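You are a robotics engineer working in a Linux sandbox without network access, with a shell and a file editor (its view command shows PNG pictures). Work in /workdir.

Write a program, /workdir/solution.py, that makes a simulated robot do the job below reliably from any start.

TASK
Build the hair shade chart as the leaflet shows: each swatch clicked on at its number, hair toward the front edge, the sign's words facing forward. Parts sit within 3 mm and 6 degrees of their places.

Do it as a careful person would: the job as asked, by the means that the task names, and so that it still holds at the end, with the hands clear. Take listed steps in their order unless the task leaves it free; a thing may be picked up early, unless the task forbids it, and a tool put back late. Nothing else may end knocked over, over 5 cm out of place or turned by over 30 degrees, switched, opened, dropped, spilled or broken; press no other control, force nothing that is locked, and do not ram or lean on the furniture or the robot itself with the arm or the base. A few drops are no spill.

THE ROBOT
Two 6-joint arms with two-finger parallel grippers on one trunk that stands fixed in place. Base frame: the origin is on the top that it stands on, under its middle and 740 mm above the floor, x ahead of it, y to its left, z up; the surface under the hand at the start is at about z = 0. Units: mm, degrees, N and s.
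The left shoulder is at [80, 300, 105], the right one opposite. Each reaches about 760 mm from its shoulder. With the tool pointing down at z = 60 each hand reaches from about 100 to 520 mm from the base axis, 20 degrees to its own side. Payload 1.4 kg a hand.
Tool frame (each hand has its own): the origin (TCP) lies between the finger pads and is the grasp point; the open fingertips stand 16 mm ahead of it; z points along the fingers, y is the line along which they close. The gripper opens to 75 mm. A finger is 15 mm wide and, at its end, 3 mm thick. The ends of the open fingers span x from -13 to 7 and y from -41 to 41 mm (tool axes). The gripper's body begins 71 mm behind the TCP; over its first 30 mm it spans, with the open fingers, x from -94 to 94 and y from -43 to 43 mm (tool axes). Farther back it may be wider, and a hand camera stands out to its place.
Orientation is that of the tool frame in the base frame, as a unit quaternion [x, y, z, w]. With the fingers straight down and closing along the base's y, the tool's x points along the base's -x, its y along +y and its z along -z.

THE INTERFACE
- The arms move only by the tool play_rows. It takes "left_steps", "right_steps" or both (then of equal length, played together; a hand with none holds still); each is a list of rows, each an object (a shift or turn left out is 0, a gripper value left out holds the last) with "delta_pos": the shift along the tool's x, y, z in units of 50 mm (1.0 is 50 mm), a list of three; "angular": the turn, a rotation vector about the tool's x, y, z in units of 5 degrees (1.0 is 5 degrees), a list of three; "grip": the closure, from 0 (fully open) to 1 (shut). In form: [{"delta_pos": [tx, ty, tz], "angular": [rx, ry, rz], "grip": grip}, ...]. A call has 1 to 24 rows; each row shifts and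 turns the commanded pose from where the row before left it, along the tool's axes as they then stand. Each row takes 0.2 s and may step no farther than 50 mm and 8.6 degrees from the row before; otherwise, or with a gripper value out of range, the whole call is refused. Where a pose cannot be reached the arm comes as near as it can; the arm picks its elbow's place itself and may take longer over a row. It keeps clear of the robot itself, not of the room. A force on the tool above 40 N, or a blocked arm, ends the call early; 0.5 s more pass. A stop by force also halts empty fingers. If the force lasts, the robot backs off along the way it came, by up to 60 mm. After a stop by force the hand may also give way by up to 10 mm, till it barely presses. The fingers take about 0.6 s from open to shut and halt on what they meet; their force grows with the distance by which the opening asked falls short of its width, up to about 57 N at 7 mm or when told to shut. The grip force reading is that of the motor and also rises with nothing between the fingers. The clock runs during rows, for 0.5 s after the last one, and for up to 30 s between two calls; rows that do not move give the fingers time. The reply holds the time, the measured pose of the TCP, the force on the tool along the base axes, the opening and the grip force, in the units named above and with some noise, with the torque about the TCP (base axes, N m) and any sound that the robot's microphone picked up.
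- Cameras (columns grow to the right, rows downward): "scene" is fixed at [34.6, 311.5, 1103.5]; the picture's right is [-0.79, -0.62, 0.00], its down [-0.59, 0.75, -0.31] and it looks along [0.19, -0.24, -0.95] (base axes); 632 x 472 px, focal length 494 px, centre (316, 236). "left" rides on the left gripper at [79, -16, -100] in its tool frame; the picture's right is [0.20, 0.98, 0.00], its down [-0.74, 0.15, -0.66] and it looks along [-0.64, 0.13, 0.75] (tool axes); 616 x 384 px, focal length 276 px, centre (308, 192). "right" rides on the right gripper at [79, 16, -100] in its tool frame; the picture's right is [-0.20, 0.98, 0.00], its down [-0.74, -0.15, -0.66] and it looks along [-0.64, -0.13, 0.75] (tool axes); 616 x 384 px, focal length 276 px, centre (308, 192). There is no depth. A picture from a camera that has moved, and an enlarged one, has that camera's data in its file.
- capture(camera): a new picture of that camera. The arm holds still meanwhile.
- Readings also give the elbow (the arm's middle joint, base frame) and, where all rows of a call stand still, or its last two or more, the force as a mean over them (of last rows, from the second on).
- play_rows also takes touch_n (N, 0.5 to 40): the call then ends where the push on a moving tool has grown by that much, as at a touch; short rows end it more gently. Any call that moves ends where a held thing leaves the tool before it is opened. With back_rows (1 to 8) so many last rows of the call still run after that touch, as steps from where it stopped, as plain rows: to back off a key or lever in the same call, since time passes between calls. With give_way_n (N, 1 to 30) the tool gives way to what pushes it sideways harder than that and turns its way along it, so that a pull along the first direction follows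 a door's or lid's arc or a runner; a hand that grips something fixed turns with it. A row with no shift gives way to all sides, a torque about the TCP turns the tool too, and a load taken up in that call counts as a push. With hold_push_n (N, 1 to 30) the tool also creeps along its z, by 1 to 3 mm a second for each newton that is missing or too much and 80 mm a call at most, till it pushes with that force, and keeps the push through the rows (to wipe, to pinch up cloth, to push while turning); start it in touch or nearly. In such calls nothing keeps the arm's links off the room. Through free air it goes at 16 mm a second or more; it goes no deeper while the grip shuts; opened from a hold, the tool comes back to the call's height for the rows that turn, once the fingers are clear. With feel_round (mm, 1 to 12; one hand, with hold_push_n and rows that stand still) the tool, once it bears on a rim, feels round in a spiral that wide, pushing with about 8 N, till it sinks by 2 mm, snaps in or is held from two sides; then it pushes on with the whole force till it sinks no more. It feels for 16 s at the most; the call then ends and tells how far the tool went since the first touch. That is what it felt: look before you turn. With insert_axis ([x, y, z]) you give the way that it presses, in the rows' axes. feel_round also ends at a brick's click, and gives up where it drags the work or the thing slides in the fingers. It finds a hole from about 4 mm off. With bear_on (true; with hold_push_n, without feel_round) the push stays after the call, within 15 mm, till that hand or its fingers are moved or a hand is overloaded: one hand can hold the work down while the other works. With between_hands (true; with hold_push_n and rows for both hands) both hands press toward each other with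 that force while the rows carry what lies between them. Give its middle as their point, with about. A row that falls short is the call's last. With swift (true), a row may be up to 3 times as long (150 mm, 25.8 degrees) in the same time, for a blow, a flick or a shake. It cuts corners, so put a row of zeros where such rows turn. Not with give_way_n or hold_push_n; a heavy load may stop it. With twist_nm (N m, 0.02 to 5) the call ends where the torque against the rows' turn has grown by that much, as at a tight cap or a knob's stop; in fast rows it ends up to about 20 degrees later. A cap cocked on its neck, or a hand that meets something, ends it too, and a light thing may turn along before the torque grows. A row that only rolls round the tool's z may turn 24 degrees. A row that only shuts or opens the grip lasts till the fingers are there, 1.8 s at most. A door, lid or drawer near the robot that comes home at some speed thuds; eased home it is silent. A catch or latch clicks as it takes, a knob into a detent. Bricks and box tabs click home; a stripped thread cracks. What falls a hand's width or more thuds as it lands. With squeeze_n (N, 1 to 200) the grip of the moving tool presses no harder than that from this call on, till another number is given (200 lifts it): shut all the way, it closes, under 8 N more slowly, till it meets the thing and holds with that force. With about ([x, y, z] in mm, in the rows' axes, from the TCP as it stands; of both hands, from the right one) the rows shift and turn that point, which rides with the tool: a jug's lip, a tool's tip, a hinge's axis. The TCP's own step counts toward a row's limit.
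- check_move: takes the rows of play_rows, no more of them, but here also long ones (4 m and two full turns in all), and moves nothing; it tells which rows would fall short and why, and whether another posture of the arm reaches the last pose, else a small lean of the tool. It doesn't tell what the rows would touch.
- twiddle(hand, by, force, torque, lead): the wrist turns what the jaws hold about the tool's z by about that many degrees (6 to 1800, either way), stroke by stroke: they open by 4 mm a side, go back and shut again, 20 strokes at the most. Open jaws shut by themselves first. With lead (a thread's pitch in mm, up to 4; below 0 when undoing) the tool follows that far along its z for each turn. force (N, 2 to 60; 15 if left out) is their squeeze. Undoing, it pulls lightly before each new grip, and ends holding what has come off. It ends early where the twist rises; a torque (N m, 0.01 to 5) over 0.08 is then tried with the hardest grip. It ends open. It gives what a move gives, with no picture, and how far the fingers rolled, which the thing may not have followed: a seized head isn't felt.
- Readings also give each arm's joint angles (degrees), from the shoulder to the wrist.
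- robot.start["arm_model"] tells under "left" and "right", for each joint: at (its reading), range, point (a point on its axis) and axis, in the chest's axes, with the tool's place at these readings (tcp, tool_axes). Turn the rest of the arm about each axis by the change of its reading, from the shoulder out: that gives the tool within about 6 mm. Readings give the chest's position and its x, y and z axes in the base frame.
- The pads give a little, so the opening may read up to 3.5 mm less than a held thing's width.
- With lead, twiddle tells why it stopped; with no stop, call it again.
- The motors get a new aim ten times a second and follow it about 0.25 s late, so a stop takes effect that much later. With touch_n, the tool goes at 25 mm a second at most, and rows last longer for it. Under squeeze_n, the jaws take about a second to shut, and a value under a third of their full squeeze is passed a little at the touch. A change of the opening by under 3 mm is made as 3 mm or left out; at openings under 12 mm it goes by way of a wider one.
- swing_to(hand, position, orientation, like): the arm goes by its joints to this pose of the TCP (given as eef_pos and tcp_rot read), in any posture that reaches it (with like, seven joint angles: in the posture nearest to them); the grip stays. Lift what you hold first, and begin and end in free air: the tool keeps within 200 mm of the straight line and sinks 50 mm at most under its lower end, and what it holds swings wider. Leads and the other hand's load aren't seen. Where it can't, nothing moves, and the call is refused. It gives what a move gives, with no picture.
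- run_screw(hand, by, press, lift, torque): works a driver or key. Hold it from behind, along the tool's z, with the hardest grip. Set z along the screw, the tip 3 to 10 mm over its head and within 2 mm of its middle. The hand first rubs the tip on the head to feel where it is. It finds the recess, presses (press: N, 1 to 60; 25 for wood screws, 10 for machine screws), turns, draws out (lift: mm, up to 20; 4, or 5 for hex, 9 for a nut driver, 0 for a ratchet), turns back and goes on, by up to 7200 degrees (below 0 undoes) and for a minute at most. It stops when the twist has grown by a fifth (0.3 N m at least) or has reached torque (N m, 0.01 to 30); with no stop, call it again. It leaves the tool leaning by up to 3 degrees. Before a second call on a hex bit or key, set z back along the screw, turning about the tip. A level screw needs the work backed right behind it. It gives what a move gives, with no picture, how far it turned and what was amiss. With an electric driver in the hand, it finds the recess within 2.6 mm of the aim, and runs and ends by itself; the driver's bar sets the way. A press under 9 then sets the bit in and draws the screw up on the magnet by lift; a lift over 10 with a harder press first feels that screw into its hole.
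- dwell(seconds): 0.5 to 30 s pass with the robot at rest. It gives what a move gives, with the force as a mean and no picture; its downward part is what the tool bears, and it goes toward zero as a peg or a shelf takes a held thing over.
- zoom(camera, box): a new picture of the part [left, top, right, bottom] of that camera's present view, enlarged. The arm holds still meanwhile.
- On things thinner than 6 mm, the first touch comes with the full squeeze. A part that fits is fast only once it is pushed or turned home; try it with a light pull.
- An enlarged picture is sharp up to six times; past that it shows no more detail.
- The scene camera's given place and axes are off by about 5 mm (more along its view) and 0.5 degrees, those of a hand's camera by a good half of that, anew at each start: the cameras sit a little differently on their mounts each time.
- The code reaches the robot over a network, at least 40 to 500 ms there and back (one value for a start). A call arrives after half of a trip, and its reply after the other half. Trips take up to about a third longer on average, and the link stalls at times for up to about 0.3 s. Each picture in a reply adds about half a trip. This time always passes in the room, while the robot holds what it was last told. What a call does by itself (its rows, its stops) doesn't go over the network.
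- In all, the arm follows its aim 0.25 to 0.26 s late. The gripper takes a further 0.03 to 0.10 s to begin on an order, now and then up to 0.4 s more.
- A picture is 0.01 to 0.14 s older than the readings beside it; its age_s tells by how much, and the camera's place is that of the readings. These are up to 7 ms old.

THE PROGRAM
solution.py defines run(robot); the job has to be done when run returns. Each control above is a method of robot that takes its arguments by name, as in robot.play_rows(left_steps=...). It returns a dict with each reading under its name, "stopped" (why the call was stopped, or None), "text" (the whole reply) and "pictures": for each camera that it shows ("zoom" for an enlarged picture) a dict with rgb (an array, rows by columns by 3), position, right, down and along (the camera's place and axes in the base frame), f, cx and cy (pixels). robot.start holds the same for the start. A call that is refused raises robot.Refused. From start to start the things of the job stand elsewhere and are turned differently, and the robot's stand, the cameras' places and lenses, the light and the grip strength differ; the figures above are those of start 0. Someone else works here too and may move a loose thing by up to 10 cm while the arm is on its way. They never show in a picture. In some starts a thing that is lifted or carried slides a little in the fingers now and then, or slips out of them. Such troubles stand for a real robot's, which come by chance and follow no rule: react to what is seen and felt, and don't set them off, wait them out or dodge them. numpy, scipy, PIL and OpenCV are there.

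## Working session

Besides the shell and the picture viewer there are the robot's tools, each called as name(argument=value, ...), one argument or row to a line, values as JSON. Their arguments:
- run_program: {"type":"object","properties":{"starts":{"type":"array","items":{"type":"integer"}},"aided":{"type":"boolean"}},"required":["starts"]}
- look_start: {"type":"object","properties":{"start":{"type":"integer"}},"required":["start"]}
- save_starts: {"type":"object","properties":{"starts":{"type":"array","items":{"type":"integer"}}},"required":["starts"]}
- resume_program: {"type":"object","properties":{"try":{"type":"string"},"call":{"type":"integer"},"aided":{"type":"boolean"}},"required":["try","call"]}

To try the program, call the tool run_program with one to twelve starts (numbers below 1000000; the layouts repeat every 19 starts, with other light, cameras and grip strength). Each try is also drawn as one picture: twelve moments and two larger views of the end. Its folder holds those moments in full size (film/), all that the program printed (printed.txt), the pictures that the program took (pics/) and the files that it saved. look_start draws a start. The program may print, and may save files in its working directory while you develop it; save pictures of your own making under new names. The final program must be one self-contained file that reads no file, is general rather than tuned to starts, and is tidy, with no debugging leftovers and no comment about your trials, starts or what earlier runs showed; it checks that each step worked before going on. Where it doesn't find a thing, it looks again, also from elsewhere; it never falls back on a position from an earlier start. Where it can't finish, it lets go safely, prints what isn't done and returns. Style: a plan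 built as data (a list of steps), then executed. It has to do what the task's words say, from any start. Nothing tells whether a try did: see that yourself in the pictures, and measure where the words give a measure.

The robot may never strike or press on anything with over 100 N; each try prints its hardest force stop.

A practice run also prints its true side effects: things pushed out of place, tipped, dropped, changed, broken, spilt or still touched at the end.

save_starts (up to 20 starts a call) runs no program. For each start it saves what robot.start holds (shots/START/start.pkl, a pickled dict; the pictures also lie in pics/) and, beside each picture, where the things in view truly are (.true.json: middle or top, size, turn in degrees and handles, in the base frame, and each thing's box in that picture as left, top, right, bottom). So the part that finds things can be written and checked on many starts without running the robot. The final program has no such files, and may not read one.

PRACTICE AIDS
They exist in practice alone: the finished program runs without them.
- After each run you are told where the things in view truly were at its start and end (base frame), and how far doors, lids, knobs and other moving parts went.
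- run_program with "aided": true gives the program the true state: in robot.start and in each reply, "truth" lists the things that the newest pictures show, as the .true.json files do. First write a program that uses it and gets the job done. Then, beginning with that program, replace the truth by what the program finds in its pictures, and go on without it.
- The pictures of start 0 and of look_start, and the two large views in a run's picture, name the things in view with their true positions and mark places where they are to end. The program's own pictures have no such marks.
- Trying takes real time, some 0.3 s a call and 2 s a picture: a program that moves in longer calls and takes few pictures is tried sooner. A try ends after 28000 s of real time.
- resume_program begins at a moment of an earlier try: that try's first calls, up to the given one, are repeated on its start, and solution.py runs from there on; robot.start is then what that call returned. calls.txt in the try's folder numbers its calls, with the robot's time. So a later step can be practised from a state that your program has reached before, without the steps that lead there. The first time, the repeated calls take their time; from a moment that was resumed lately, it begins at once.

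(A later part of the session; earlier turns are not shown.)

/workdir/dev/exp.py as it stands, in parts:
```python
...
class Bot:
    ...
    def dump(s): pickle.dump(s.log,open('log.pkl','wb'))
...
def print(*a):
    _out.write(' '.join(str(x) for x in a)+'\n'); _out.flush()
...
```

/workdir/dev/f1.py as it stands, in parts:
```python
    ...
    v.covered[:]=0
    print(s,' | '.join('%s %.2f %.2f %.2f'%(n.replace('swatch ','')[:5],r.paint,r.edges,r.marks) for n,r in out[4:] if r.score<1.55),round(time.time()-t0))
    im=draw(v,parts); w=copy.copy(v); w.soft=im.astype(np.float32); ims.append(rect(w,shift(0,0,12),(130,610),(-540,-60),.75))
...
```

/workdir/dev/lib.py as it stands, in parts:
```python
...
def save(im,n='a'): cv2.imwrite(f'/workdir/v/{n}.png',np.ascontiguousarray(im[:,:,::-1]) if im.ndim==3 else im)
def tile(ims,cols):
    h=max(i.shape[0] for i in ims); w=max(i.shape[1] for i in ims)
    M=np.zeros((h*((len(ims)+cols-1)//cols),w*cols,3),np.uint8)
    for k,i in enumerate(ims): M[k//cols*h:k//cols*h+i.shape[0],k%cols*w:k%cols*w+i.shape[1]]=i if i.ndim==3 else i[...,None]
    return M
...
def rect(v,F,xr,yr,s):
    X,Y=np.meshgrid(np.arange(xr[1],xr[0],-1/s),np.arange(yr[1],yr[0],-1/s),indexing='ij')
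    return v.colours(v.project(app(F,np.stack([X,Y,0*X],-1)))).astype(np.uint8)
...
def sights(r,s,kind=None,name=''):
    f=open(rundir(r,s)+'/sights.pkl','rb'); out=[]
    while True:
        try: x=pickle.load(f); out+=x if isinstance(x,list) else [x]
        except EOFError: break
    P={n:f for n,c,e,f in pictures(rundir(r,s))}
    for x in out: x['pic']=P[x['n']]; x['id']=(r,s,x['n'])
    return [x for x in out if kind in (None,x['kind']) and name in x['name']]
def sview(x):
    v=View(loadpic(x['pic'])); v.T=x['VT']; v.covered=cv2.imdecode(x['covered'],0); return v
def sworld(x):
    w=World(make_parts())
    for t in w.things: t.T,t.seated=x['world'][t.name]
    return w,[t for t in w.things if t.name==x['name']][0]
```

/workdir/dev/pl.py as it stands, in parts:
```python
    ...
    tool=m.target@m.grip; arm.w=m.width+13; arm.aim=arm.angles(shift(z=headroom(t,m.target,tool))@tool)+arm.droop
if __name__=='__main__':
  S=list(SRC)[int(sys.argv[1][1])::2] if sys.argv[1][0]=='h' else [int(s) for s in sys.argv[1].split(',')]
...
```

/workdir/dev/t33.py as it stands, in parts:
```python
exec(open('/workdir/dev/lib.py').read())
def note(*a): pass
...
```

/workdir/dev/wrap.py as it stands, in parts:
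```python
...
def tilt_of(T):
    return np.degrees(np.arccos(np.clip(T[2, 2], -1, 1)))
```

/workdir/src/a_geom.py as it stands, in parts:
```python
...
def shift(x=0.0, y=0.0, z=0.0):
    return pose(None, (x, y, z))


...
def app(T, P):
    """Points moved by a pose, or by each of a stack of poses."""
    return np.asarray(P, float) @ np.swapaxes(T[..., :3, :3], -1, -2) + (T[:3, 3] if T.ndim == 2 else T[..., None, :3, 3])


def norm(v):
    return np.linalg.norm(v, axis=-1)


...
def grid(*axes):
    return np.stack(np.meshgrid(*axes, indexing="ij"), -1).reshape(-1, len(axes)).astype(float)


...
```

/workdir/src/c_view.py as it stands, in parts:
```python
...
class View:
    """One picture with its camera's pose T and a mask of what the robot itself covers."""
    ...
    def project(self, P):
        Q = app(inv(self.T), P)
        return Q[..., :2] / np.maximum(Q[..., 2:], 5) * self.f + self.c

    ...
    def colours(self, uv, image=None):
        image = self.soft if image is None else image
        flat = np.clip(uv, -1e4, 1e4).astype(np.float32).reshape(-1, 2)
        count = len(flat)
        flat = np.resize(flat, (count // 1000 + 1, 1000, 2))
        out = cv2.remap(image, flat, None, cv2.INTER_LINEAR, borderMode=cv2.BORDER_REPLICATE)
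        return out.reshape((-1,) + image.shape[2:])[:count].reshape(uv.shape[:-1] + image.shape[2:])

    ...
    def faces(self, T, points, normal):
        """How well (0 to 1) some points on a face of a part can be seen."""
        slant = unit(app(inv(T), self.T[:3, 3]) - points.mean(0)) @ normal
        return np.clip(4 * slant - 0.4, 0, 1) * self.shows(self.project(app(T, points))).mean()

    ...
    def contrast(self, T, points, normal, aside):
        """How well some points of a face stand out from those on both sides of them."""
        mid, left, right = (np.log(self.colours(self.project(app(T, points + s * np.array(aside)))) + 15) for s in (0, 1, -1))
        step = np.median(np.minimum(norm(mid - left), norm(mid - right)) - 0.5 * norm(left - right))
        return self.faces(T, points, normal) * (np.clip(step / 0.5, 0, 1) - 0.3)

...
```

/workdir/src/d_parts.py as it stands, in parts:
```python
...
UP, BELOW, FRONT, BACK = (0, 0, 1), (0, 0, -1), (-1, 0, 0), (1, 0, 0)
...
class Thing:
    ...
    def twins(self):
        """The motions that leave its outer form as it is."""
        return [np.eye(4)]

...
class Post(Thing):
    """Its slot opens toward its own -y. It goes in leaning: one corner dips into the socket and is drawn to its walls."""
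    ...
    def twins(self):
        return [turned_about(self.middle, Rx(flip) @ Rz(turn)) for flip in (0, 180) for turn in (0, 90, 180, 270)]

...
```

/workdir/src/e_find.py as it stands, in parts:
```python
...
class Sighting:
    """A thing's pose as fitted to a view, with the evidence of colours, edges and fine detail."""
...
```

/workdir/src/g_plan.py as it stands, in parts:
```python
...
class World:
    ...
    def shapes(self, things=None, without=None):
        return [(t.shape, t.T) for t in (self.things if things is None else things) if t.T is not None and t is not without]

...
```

View /workdir/v/a.png

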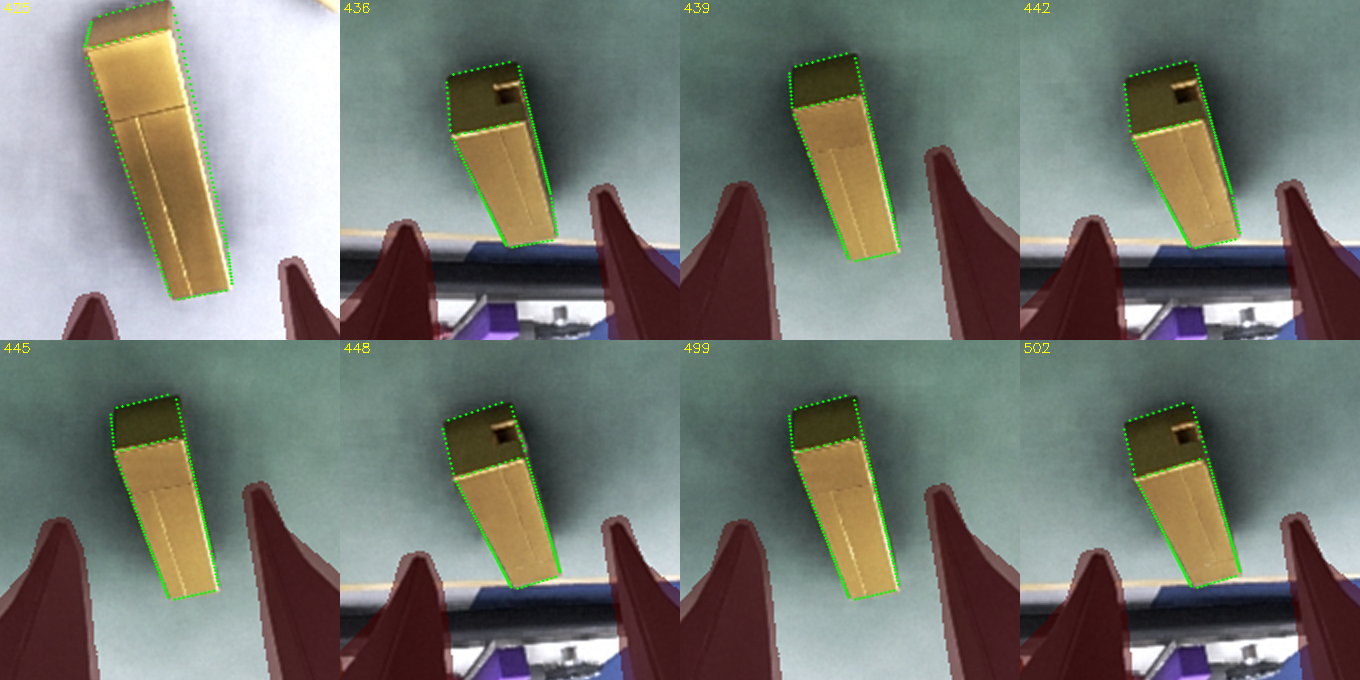

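```bash
cd /workdir && cat > dev/t34.py <<'EOF'
exec(open('/workdir/dev/lib.py').read())
def note(*a): pass
out=[]
for d in sorted(glob.glob('/workdir/runs/0[234]*_*')):
    r,s=int(d.split('/')[-1][:3]),int(d.split('start')[-1])
    try: X=sights(r,s,'lying','post')
    except Exception as e: continue
    for x in X:
        v=sview(x); w,thing=sworld(x)
        if thing.T is None: continue
        seen=Sighting(v,thing,thing.T,(2.5,2.5,.8,1,1,2.5),w.shapes([w.base]+w.parts,thing),tries=1000) if s!=513238 else Sighting(v,thing,thing.T,(2.5,2.5,2.5,3,3,2.5),tries=1000)
        if seen.edges<.55 or seen.paint<.4: continue
        vv=seen.view; vv._edge_maps=None; vv._likeness={}
        out.append(dict(id=x['id'],v=vars(vv),T=seen.T))
pickle.dump(out,open('/workdir/dev/posts.pkl','wb')); print(len(out))
EOF
time python dev/t34.py
cat > dev/t35.py <<'EOF'
exec(open('/workdir/dev/lib.py').read())
D=pickle.load(open('/workdir/dev/posts.pkl','rb')); p=Post('p',1); tw=p.twins()
F=[]
for x in D:
    v=View.__new__(View); vars(v).update(x['v']); x['v']=v
    for e in (0,4):
        T=x['T']@tw[e]; w=v.faces(T,grid([-5,5],[-5,5],[70]),UP)
        if w>.5: F.append((x['id'],v,T,w,tilt_of(x['T'])>45))
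def old(v,T): P=grid([-1, 1], [-7, -5], [70]); return v.contrast(T,P, UP, (5.8, 0, 0))/max(v.faces(T,P,UP),.01)
def new(v,T):
    notch,face=(np.log(v.colours(v.project(app(T,P)))+15) for P in (grid(np.linspace(-2.6,2.6,5),[-7,-5.7,-4.4],[70]),np.r_[grid([-5.8,5.8],[-6,-3],[70]),grid([-3,0,3],[-1],[70])]))
    mid=np.median(face,0)
    return np.percentile(norm(notch-mid),65)-np.median(norm(face-mid))
if __name__=='__main__':
    R=[]
    for id,v,T,w,ly in F:
        o=np.array([old(v,T@t) for t in tw[:4]]); n=np.array([new(v,T@t) for t in tw[:4]]); R.append((n.max(),id,v,T@tw[n.argmax()],o.max(),o.argmax()==n.argmax(),np.sort(n)[-2],ly))
    R.sort(key=lambda r:r[0]); print(len(R),sum(not r[5] for r in R))
    def im(r):
        a=rect(r[2],r[3]@shift(z=70),(-12,12),(-12,12),4.2); cv2.putText(a,'%.2f %.2f'%(r[0],r[6]),(1,10),0,.4,(255,255,255)); cv2.putText(a,'%.2f%s'%(r[4],'' if r[5] else ' X'),(1,97),0,.4,(0,255,255)); return a
    save(tile([im(r) for r in R[:117]+[r for r in R[117:] if not r[5]][:13]],13))
EOF
python dev/t35.py
```

```text
480
470 49
real	0m46.697s
user	0m44.910s
sys	0m1.223s
```

View /workdir/v/a.png

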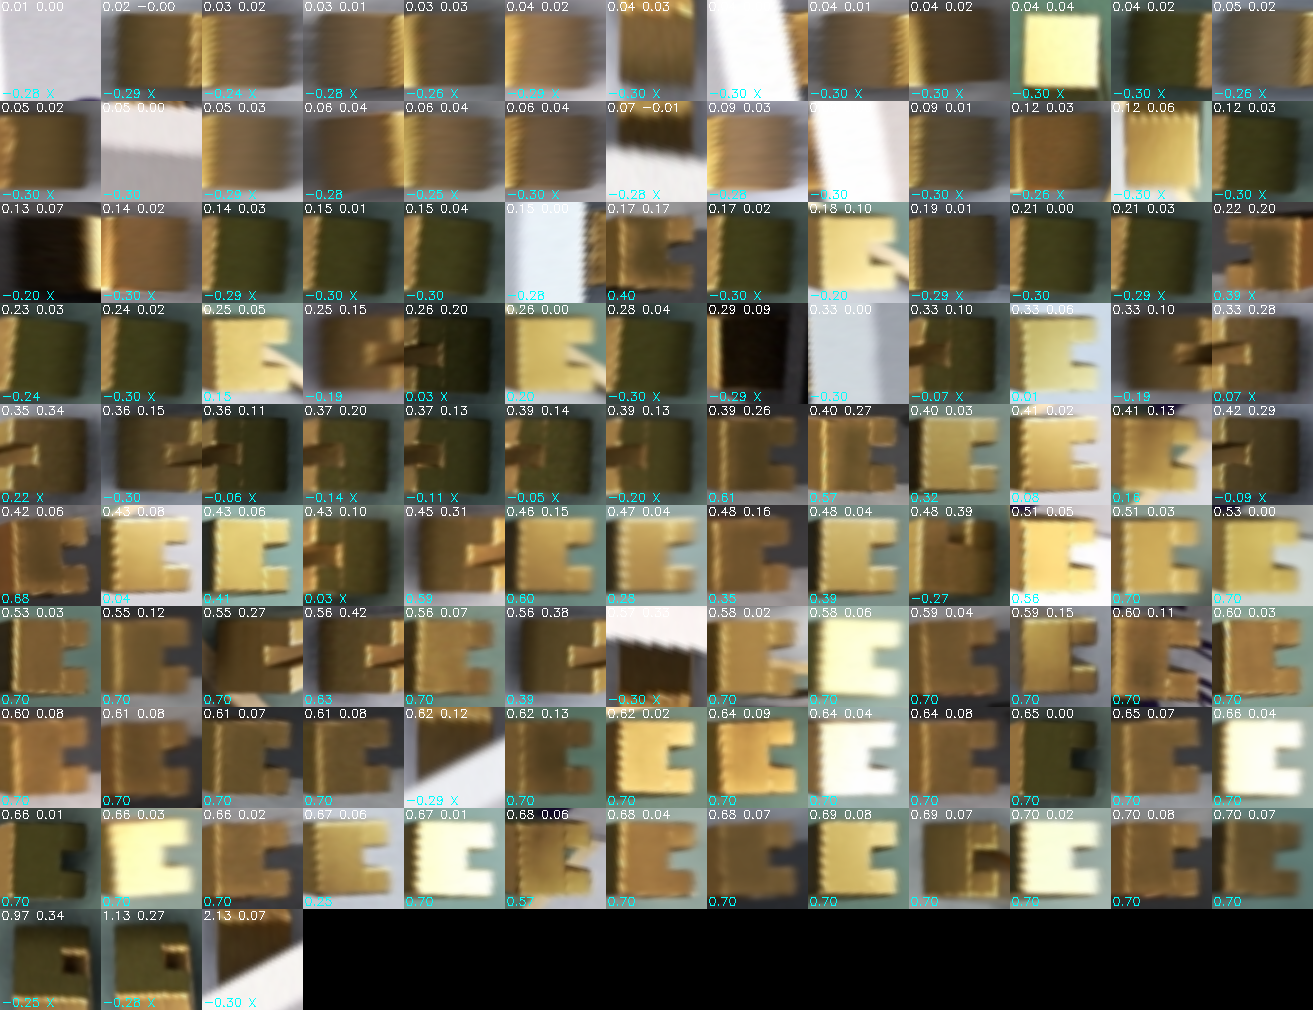

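```bash
cd /workdir && ls && wc -l src/*.py && cat src/d_parts.py
```

```text
__pycache__
dev
keep
mk.sh
mont.py
pics
runs
shots
solution.py
src
start0
v
    92 src/a_geom.py
    95 src/b_shapes.py
   291 src/c_view.py
   304 src/d_parts.py
   175 src/e_find.py
   321 src/f_arm.py
   239 src/g_plan.py
   213 src/h_eyes.py
   323 src/i_job.py
  2053 total


# ---------------------------------------------------------------- the things of the job


def ink(text):
    """Unpacks the darkness (0 to 3) of a print, row by row."""
    return np.frombuffer(zlib.decompress(base64.b64decode(text)), np.uint8).astype(float)


NUMBER_INK = ink(
    "eNrNWO2S4yAMQ+b93/kC/pIN+XE7t712ZrdJXMBYlmwyxo8+APja7yAyJZ7L+sCu55T40SQDcsQz4JnJLaMaxtWwroohHRlvI/A2Ajqf+/hsam9t"
    "ecX7mNvLbeAN6vUOxTbhJXDjsx9CioCyHZ5ArZDM3BPBsbEF4+EIgqNg//ZNjt7fdgdGmQ1rGloDPtX2b7pb+8eia2x45tSNVXfZS91gBSGA+jgi"
    "LygRODu9EppJWRlR0J1LMuoJQ9m5ZzsRLHmwL5AZMAtT2u3FgFytGjKr9JmQi56Oz3V6tW4idfY+wikgviDfw6i/hdZzOBGFg4kURsW2BE5DtAZQ"
    "6tvfya9tmM3gI+QwrGVtZmWw4bP9MSc1yZLn4HB/edw7oxCMoupjeYXgCsD6n4ZxUKuP0AFuoDVsPYyQPoNZFIKcOw2kolHmiGo0FUZKnxu8FK2p"
    "e40q0if4GqguhEYjPVOo6vycmexc7rhklNInxAJOhqCHqCFrUfKGqpeHHb1HcdlGUlCsm0AYBgGFusHkX+faf2RdLZZ5syVjynmjGhM6HzJUy5JV"
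    "BLkVsqgOC5A55exeUEoGG6aQeFEFaoUsa5b4CG9Q0l3zyh+Gi55Jlxp1TelPat9FB0ujJ1uYIojc4oaSyZHtg/pmEAZlRAHnQolCHLNciK5skfFi"
    "MOmjIsXShzJtlb4K1KebCYaGLlCEGnzu4SAio1yLiQRdACom4A6baGCPIr7ElfWspEM5oBGeRQxuz03j0DrDEIpQCU5Yko/ZKIVsj1vR+H3pE0ka"
    "gQ9LsUWkdMGZMzX4xRBfVsFLx9GQtkAldUY3iFwMNpXXGYzea6OvoVkSvaiUbkmx0hNHrGZrY5QUbYrzOzgBtEh9/5BuobU+mk7KGeG21uVLGUXl"
    "R7hKJFR8LGotYXv9cfZ2lWntwFSGtDXOQ5z5PAW9f1R1pREi49DgqkDZo57B/gdQnfLaZI1OjZnU+0xUUhTwzG0Gc5Px47JU8TPmZP9SWkN600Cd"
    "yLBXDaeBT7e0OPBisBxUpdbjVklea86p3wHyBIGfU+oP+4sNdg==").reshape(12, -1)
SIGN_INK = ink(
    "eNq1UwGOwzAIw+b/f74Yk1u6rGt3uqFKSRNsDIGIUwMRl8bV6RUC4PAZdoI5Dc4Dgi8CM3EgHuGvibmKxE6s6zpcuHiDeOAY76Toeifm55XYpCCQ"
    "iof+C/2vYrB4Yu6CBQpXEJkMPIseJVbu9bH0Z8KMVSZ6ndfhDAVi1RZGYFet4FWz9h2K/TozmB6XpuqMCjQWvXz5pNx2YnRz0I4lONpdx1rD9F3Q"
    "kbw9K7K/Ay9gASLObHWuhBKkEVRSmY9+qINynluh1yID/bxOhTYrFrGHZzmtgcou7dHwJNlxvAKPURG+m6L6ASsm4GznDQ79etWpedf1I8OdMfmL"
    "8YvEX6nEPqE3EBsD8A8yfjvqB21vA0w=")

# The leaflet's chart, back row first: the strip's place, its rail's colour and, from the left, each shade's
# number, dot colour and hair colour. Colours are shares of white.
CHART = {
    "natural": (64, (.60, .47, .43), [
        ("1.0", (.24, .23, .24), (.10, .09, .09)), ("4.0", (.39, .30, .27), (.19, .13, .10)),
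        ("7.0", (.88, .73, .51), (.61, .46, .30)), ("10.0", (1.0, .98, .92), (.82, .77, .66))]),
    "warm": (-20, (1.0, .66, .43), [
        ("5.6", (.76, .29, .28), (.37, .08, .07)), ("6.4", (.98, .52, .32), (.70, .30, .16)),
        ("8.3", (1.0, .85, .41), (.70, .49, .19)), ("9.5", (1.0, .78, .85), (.80, .48, .56))]),
    "fashion": (-104, (.58, .43, .80), [
        ("V2", (.48, .31, .79), (.21, .10, .38)), ("B1", (.30, .40, .91), (.16, .24, .58)),
        ("T3", (.31, .78, .80), (.11, .44, .45)), ("S1", (.82, .84, .88), (.42, .43, .46))]),
}
COLUMNS = (78, 26, -26, -78)
INK, PAPER, GOLD = "ink", "paper", "gold"
WHITE, GREEN, WOOD = (.95, .95, .95), (.34, .45, .37), (.80, .70, .52)
SLATE, SOOT, PURPLE = (.40, .40, .41), (.30, .27, .27), (.22, .14, .38)
UP, BELOW, FRONT, BACK = (0, 0, 1), (0, 0, -1), (-1, 0, 0), (1, 0, 0)
BASE_TOP, PLATE, PEG_X, SOCKET_X, SOCKET_Y, SLOT_FOOT = 16, 4.2, 13, 127.8, 100, 16
HOVER, STAND_OFF, EDGE_TO_EDGE = 30, 70, 62
UNSEEN, UNCONFIRMED = -0.3, -0.05
PINS = [(row[0] - 4, y) for row in CHART.values() for y in (-109, 109)]


def facing(points, normal):
    return np.c_[points, np.tile(normal, (len(points), 1))]


def coat(box, inset=2.5, step=9):
    """Points with their normals on all faces of a box."""
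    box, faces = np.reshape(box, (3, 2)), []
    spans = [np.linspace(lo + inset, hi - inset, max(2, round((hi - lo) / step))) for lo, hi in box]
    for a, side in itertools.product(range(3), range(2)):
        faces.append(facing(grid(*spans[:a], [box[a, side]], *spans[a + 1:]), (2 * side - 1) * np.eye(3)[a]))
    return np.vstack(faces)


class Entry:
    """How a part goes into its seat: it is aimed at a start on the base, coming from some way in front of it,
    and is then led along some legs, each a list of poses and a height.

    The probes are points of the part. They are aimed within some millimetres in x and y, and must end each leg
    less than its height above their seat. If not, all is tried again, shifted by the next nudge.
    """

    RING = np.array([(0, 0), (0, 0), (1, 0), (-1, 0), (0, 1), (0, -1), (2, 0), (-2, 0)])

    def __init__(self, start, legs, probes, within, nudge, in_front=0, speed=0.1):
        self.start, self.legs, self.probes, self.within = start, legs, probes, within
        self.nudges, self.in_front, self.speed = nudge * self.RING, in_front, speed


class Thing:
    """Something on the table, with its pose T once it has been found.

    paint: (colour, points with normals). stances: the ways it can lie, of which the first `usual` are likely.
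    proof, proof_seated: the score of a sighting that leaves no doubt, anywhere and in its seat. disproof: one that shows it absent.
    proof_held: the share of matching edges which shows that it has not slid in the fingers.
    evidence: how far its last sighting went beyond the proof. glimpse: its pose and score at the scene camera's last check.
    mirages: where, and from where, it seemed to be but was not. blunders: the moves with it that went wrong.
    rests: the ways it may be set down. pinches: (point, closing axis, width, cost). seat: its place on the base.
    skews: the angles by which the fingers may lean off its faces, which come square as they shut.
    rise: how far an arm must be able to lift it straight up. berth: how far it is then drawn away from the leaflet.
    repeats: the shifts after which much of it looks the same.
    """

    stances = rests = [np.eye(3)]
    pinches, skews, seat, middle, clicks, small = (), [0], None, np.zeros(3), False, False
    swivel, usual, proof, proof_seated, disproof, proof_held = 180, 1, 1.1, 0.95, 1, 0.62
    grip_step, rest_fee, rise, berth, repeats = 7.5, 1, HOVER, 0, ()

    def __init__(self, name):
        self.name, self.blunders, self.mirages, self.effort = name, [], [], 0
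        self.clicked = self.stuck = False
        self.glimpse = np.eye(4), np.inf
        self.lose()

    def lose(self):
        self.T, self.evidence, self.clues, self.seated = None, UNSEEN, [], False

    def dismiss(self):
        """Gives up its pose as a false one."""
        note("  DISMISS", self.name, self.T[:3, 3])  #D
        self.mirages += [(app(T, self.middle), view.T[:3, 3]) for view, T in self.clues[:1]]
        self.lose()

    def core(self):
        """Points spread through its main parts."""
        return app(self.T, np.vstack([grid(*np.linspace(*box.T, 7)[1::2].T) for box in self.shape.boxes[:2]]))

    def share_within(self, other):
        """How much of it lies within another thing."""
        return (other.shape.distance(app(inv(other.T), self.core())) < 0).mean()

    def marks(self, view, T):
        """How well the fine detail agrees with a pose: above 0 for, below 0 against."""
        return 0.0

    def held_score(self, view, seen):
        """How well a sighting of it between the fingers agrees with the view."""
        return seen.score

    def refuge(self, width):
        """Where it is put back, if need be, now that it has been taken at some width."""
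        return self.T

    def twins(self):
        """The motions that leave its outer form as it is."""
        return [np.eye(4)]

    def seen_at(self, sighting):
        """Takes a new pose, turned the way that the fine detail in the last few views speaks for."""
        T, self.evidence = sighting.T, sighting.evidence
        clues = [(sighting.view, T)] + self.clues[:3]
        twin = max(self.twins(), key=lambda twin: sum(0.6 ** age * self.marks(v, P @ twin) for age, (v, P) in enumerate(clues)))
        self.T, self.clues = T @ twin, [(v, P @ twin) for v, P in clues]


class Base(Thing):
    swivel, proof = 40, 0.9
    shape = Shape([block(0, 0, 296, 260, 0, 14), block(0, 0, 292, 256, 14, BASE_TOP)]
                  + [wall for s in (-1, 1) for wall in frame_of(SOCKET_X, s * SOCKET_Y, 26.6, 26.6, 3.9, BASE_TOP, 28)],
                  [(x, y, z, r) for x, y in PINS for z, r in ((29, 2.6), (27.3, 4), (BASE_TOP, 4))],
                  [block(x, y, 6, 6, BASE_TOP, 28.8) for x, y in PINS], bevel=0.2)
    paint = [(SLATE, facing(grid(np.linspace(-141, 141, 8), np.linspace(-123, 123, 8), [BASE_TOP]), UP))]


class Tray(Thing):
    swivel, proof = 15, 0.95
    shape = Shape([block(0, 0, 320, 270, 0, 6)], lines=[(grid([-154, 154], [-129, 129], [6])[[0, 1, 3, 2, 0]], UP)])
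    paint = [(colour, facing(np.r_[grid([-x, x], np.linspace(-y, y, 7), [6]), grid(np.linspace(-x, x, 9), [-y, y], [6])], UP))
             for colour, x, y in ((GREEN, 148, 123), (WOOD, 157, 132))]


class Leaflet(Thing):
    """Its frame lies in the leaning sheet, at the middle of the lower edge."""

    swivel, stances, proof = 10, [Ry(-60)], 0.85
    shape = Shape([(0, 302.4, -210.5, 210.5, -1, 0)], soft=[(-4.7, 300, -205, 205, -3, -1)], bevel=0.1,
                  lines=[(grid([x], [-201, 201], [0]), UP) for x in (7.7, 95.3, 183, 270.6)]
                  + [(grid([x, 270], [y], [0]), UP) for x, y in ((8, 201.5), (8, 100.7), (95, 0), (95, -100.7), (8, -201.5))])
    paint = [(SOOT, facing(np.r_[grid([25, 45, 65], [10, 40, -110, -140], [0]), grid([205, 225], [140, 160], [0])], UP)),
             (SLATE, facing(grid([125, 205], [50, -50, -151], [0]), UP)),
             (WHITE, facing(np.r_[grid([15, 45, 70], [-192, -70, -35, 80, 105]), grid([286], [-30, -80, -130, -190])] @ np.eye(2, 3), UP))]


class Strip(Thing):
    """It circles as it is lowered, so that its holes find the pins."""

    shape = Shape([block(0, 0, 80, 240, 0, PLATE), (24.2, 40, -120, 120, PLATE, 20)]
                  + [block(PEG_X, y, 10, 10, PLATE, 11.2) for y in COLUMNS],
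                  [(-4, y, PLATE, 4.5) for y in (-109, 109)] + [(-19, y, PLATE + 0.1, 9) for y in COLUMNS], bevel=0.75)
    pinches = [((32.1, y, 12.5), 0, 15.8, abs(y) / 150) for y in (0, -52, 52)] + [((PEG_X, y, 12.5), 1, 10, 5) for y in (-26, 26)]
    middle, skews, repeats = np.array([14, 0, 6]), [0, -7, 7, -14, 14], [shift(y=y) for y in (-104, -52, 52, 104)]

    def __init__(self, row):
        super().__init__(row + " strip")
        x, rail, shades = CHART[row]
        self.seat = shift(x, 0, BASE_TOP)
        circling = [self.seat @ shift(*2.2 * Rz(60 * k)[0, :2], 9 - 0.7 * k) for k in range(8)]
        way = [shift(z=9) @ self.seat, *circling, shift(z=-6) @ self.seat]
        self.entry = Entry(shift(z=16.5) @ self.seat, [(way, 6)], grid([-4], [-109, 109], [0]), 1, 1.6, speed=0.05)
        self.paint = ([(rail, facing(grid([29, 36], [-113, -52, 0, 52, 113], [20]), UP)),
                       (WHITE, facing(grid([-34, -10], [-97, -52, 0, 52, 97], [PLATE]), UP))]
                      + [(dot, facing(grid([-23, -15], [y - 4, y + 4], [PLATE]), UP)) for y, (_, dot, _) in zip(COLUMNS, shades)])


class Swatch(Thing):
    clicks, small, proof, proof_seated = True, True, 1.5, 1.35
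    stances = [np.eye(3), Rx(90), Rx(-90), Rx(180), Ry(90)]
    rests = [np.eye(3), Ry(90)]
    shape = Shape([block(0, 0, 19, 22, 0, 17)], soft=[(-40, -16, -11, 11, 0, 11), (-16, -9, -8, 8, 0, 11), (-48, -40, -7, 7, 0, 5)],
                  lines=[(grid([-5.2, 5.2], [-5.2, 5.2], [0])[[0, 1, 3, 2, 0]], BELOW)],
                  tube=[(-50, 4.9, 2.6, 3), (-46, 7, 3.7, 3.3), (-40, 9.4, 4.5, 3.9), (-34, 11.1, 5, 4.8), (-28, 11.6, 5.4, 5.5),
                        (-20, 10.8, 5.6, 5.9), (-15, 9.3, 5.1, 6.3), (-10, 6.9, 4.4, 6.8)], step=1.5, bevel=0.7)
    pinches = [((-1, 0, 9.5), 1, 22, 0), ((-4, 0, 9.5), 1, 22, 0.02), ((0, 0, 8.5), 2, 17, 0), ((-28, 0, 6.5), 1, 22, 3)]
    middle = np.array([-12, 0, 8])

    def __init__(self, row, column):
        x, _, shades = CHART[row]
        number, _, hair = shades[column]
        super().__init__("swatch " + number)
        self.seat = shift(x + PEG_X, COLUMNS[column], BASE_TOP + PLATE)
        self.entry = Entry(shift(z=10.5) @ self.seat, [([shift(z=-7) @ self.seat], 2.5)], np.zeros((1, 3)), 0.8, 1.4, in_front=4)
        self.number = NUMBER_INK[4 * list(CHART).index(row) + column]
        self.paint = [(hair, coat((-44, -15, -7, 7, 2, 9))), (INK, facing(grid([0], [-3, 0, 3], [17]), UP)),
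                      (WHITE, coat(self.shape.boxes[0], 2))]

    def marks(self, view, T):
        label, underside = grid(np.linspace(6, -6, 17), np.linspace(9, -9, 25), [17]), grid(*[np.linspace(-7.5, 7.5, 5)] * 2, [0])
        return view.reads(T, label, UP, self.number) + 0.6 * view.reads(T, underside, BELOW, 1.0 * (np.abs(underside).max(1) < 5))


class Post(Thing):
    """Its slot opens toward its own -y. It goes in leaning: one corner dips into the socket and is drawn to its walls."""

    stances, usual, small = [np.eye(3), Ry(90), Ry(20)], 2, True
    proof, proof_seated, disproof, proof_held = 1.5, 0.9, 1.2, 1
    rests = [np.eye(3)] + [Ry(90) @ Rz(turn) for turn in (0, 90, 180, 270)]
    shape = Shape([block(0, 0, 18, 18, 0, 70)], step=1.5, bevel=0.7)
    paint = [(GOLD, coat(shape.boxes[0]))]
    pinches = [((0, 0, z), axis, 18, (54 - z) / 150) for z in (54, 40, 16) for axis in (0, 1)]
    middle = np.array([0, 0, 35])

    def __init__(self, name, side):
        super().__init__(name)
        socket, facing_in = shift(SOCKET_X, side * SOCKET_Y, BASE_TOP), pose(Rz(90 - 90 * side))
        self.seat = socket @ facing_in
        way = [socket @ shift(-out, side * out, z) @ turned_about((-9, 9 * side, 0), Ry(-lean) @ Rx(-side * lean)) @ facing_in
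               for out, z, lean in ((-3, 15, 6), (-3, 8, 6), (5, 6, 6), (5, 3, 5), (3, 1, 1), (0, -5, 0))]
        self.entry = Entry(way[0], [(way[1:], 4)], np.zeros((1, 3)), 1.3, 1.6)

    def twins(self):
        return [turned_about(self.middle, Rx(flip) @ Rz(turn)) for flip in (0, 180) for turn in (0, 90, 180, 270)]

    def marks(self, view, T):
        side = view.contrast(T, grid([0], [-9], np.linspace(22, 64, 8)), (0, -1, 0), (5.8, 0, 0))
        foot = view.contrast(T, grid([0], [-9], [4, 7, 10]), (0, -1, 0), (5.8, 0, 0))
        end = view.contrast(T, grid([-1, 1], [-7, -5], [70]), UP, (5.8, 0, 0))
        return 0.5 * side + 0.5 * end - 0.5 * max(foot, 0)

    def held_score(self, view, seen):
        """Its long edges look the same however far it has slid, so its outline must also take in the gold and nothing else."""
        gold = view.tint(GOLD)[view.without([(self.shape, seen.T)]).covered > view.covered]
        return 0.65 * seen.edges + 75 * (gold - 0.4).sum() / view.f ** 2


class Sign(Thing):
    """It goes in one end at a time, the right one first, rubbing to and fro on the post till the slot takes it.

    Lying flat, it can only be taken by its edges, and must be passed on to the other hand.
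    """

    proof, disproof, grip_step, rest_fee, rise, berth, beside_holder = 1.4, 0.8, 3.75, 5, 17, 80, None
    seat = shift(SOCKET_X, 0, BASE_TOP + SLOT_FOOT)
    shape = Shape([block(0, 0, 4, 192, 0, 62)], lines=[([(-2, -95, 12), (-2, 95, 12)], FRONT)], bevel=0.3)
    paint = [(PURPLE, facing(grid([-2], [-90, -50, -25, 0, 25, 50, 90], [6]), FRONT)),
             (INK, facing(grid([-2], np.linspace(-75, 75, 11), [33]), FRONT)),
             (WHITE, facing(grid([-2], np.linspace(-90, 90, 7), [18, 57]), FRONT)),
             (PAPER, facing(grid([2], np.linspace(-90, 90, 7), [6, 31, 56]), BACK))]
    pinches = ([((0, y, 52), 0, 4, abs(abs(y) - 45) / 60) for y in range(-60, 61, 15)]
               + [((x, y, 31), 2, EDGE_TO_EDGE, abs(y) / 200) for x in (-5.5, 5.5) for y in range(-50, 51, 25)])
    middle = np.array([0, 0, 31])

    def __init__(self, name):
        super().__init__(name)
        corners = grid([0], [-96, 96], [0])

        def at(y, z, roll, x=0, yaw=0):
            return self.seat @ shift(x, y, z) @ turned_about(corners[0], Rz(yaw) @ Rx(roll))

        def zigzag(first, last, count, x=0, yaw=0):
            return [at(*place, (-1) ** k * x, (-1) ** k * yaw) for k, place in enumerate(np.linspace(first, last, count))]

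        engage = [*zigzag((10, 42, 8), (-1, 42, 8), 9, x=3), at(-4, 42, 6), *zigzag((-4, 42, 4), (-4, 40, 0), 4, yaw=1.7),
                  *zigzag((-3, 39, 0), (2, 36, 0), 4, yaw=1.1), at(0, 34, 0)]
        lower = [*zigzag((0, 24, 0), (0, 6, 0), 3, yaw=0.6), at(0, -4, 0)]
        self.entry = Entry(at(13, 42, 8), [(engage, 47), (lower, 7)], corners, (1.2, 2), np.array([1.5, 2.5]), in_front=20, speed=0.05)

    @property
    def stances(self):
        return [np.eye(3)] + [Ry(lean) for lean in (90, -90, 60, 35, -65, -115, 115) if self.blunders]

    def refuge(self, width):
        if self.beside_holder is None:
            self.beside_holder = self.T @ shift(-34)
        return self.T if width == EDGE_TO_EDGE else self.beside_holder

    def twins(self):
        return [np.eye(4), turned_about(self.middle, Rx(180))]

    def marks(self, view, T):
        """Where only its blank back shows, it has more likely tipped over than spun round."""
        words = grid([-2], np.linspace(52, 18, 18), np.linspace(88, -88, 89))[:, [0, 2, 1]]
        back = grid([2], np.linspace(-92, 92, 40), np.linspace(4, 58, 12))
        unspun = T[1, 1] * view.faces(T, back, BACK)
        return 2.6 * view.reads(T, words, FRONT, SIGN_INK) + 1.1 * view.is_blank(T, back, BACK) + 0.1 * unspun
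```

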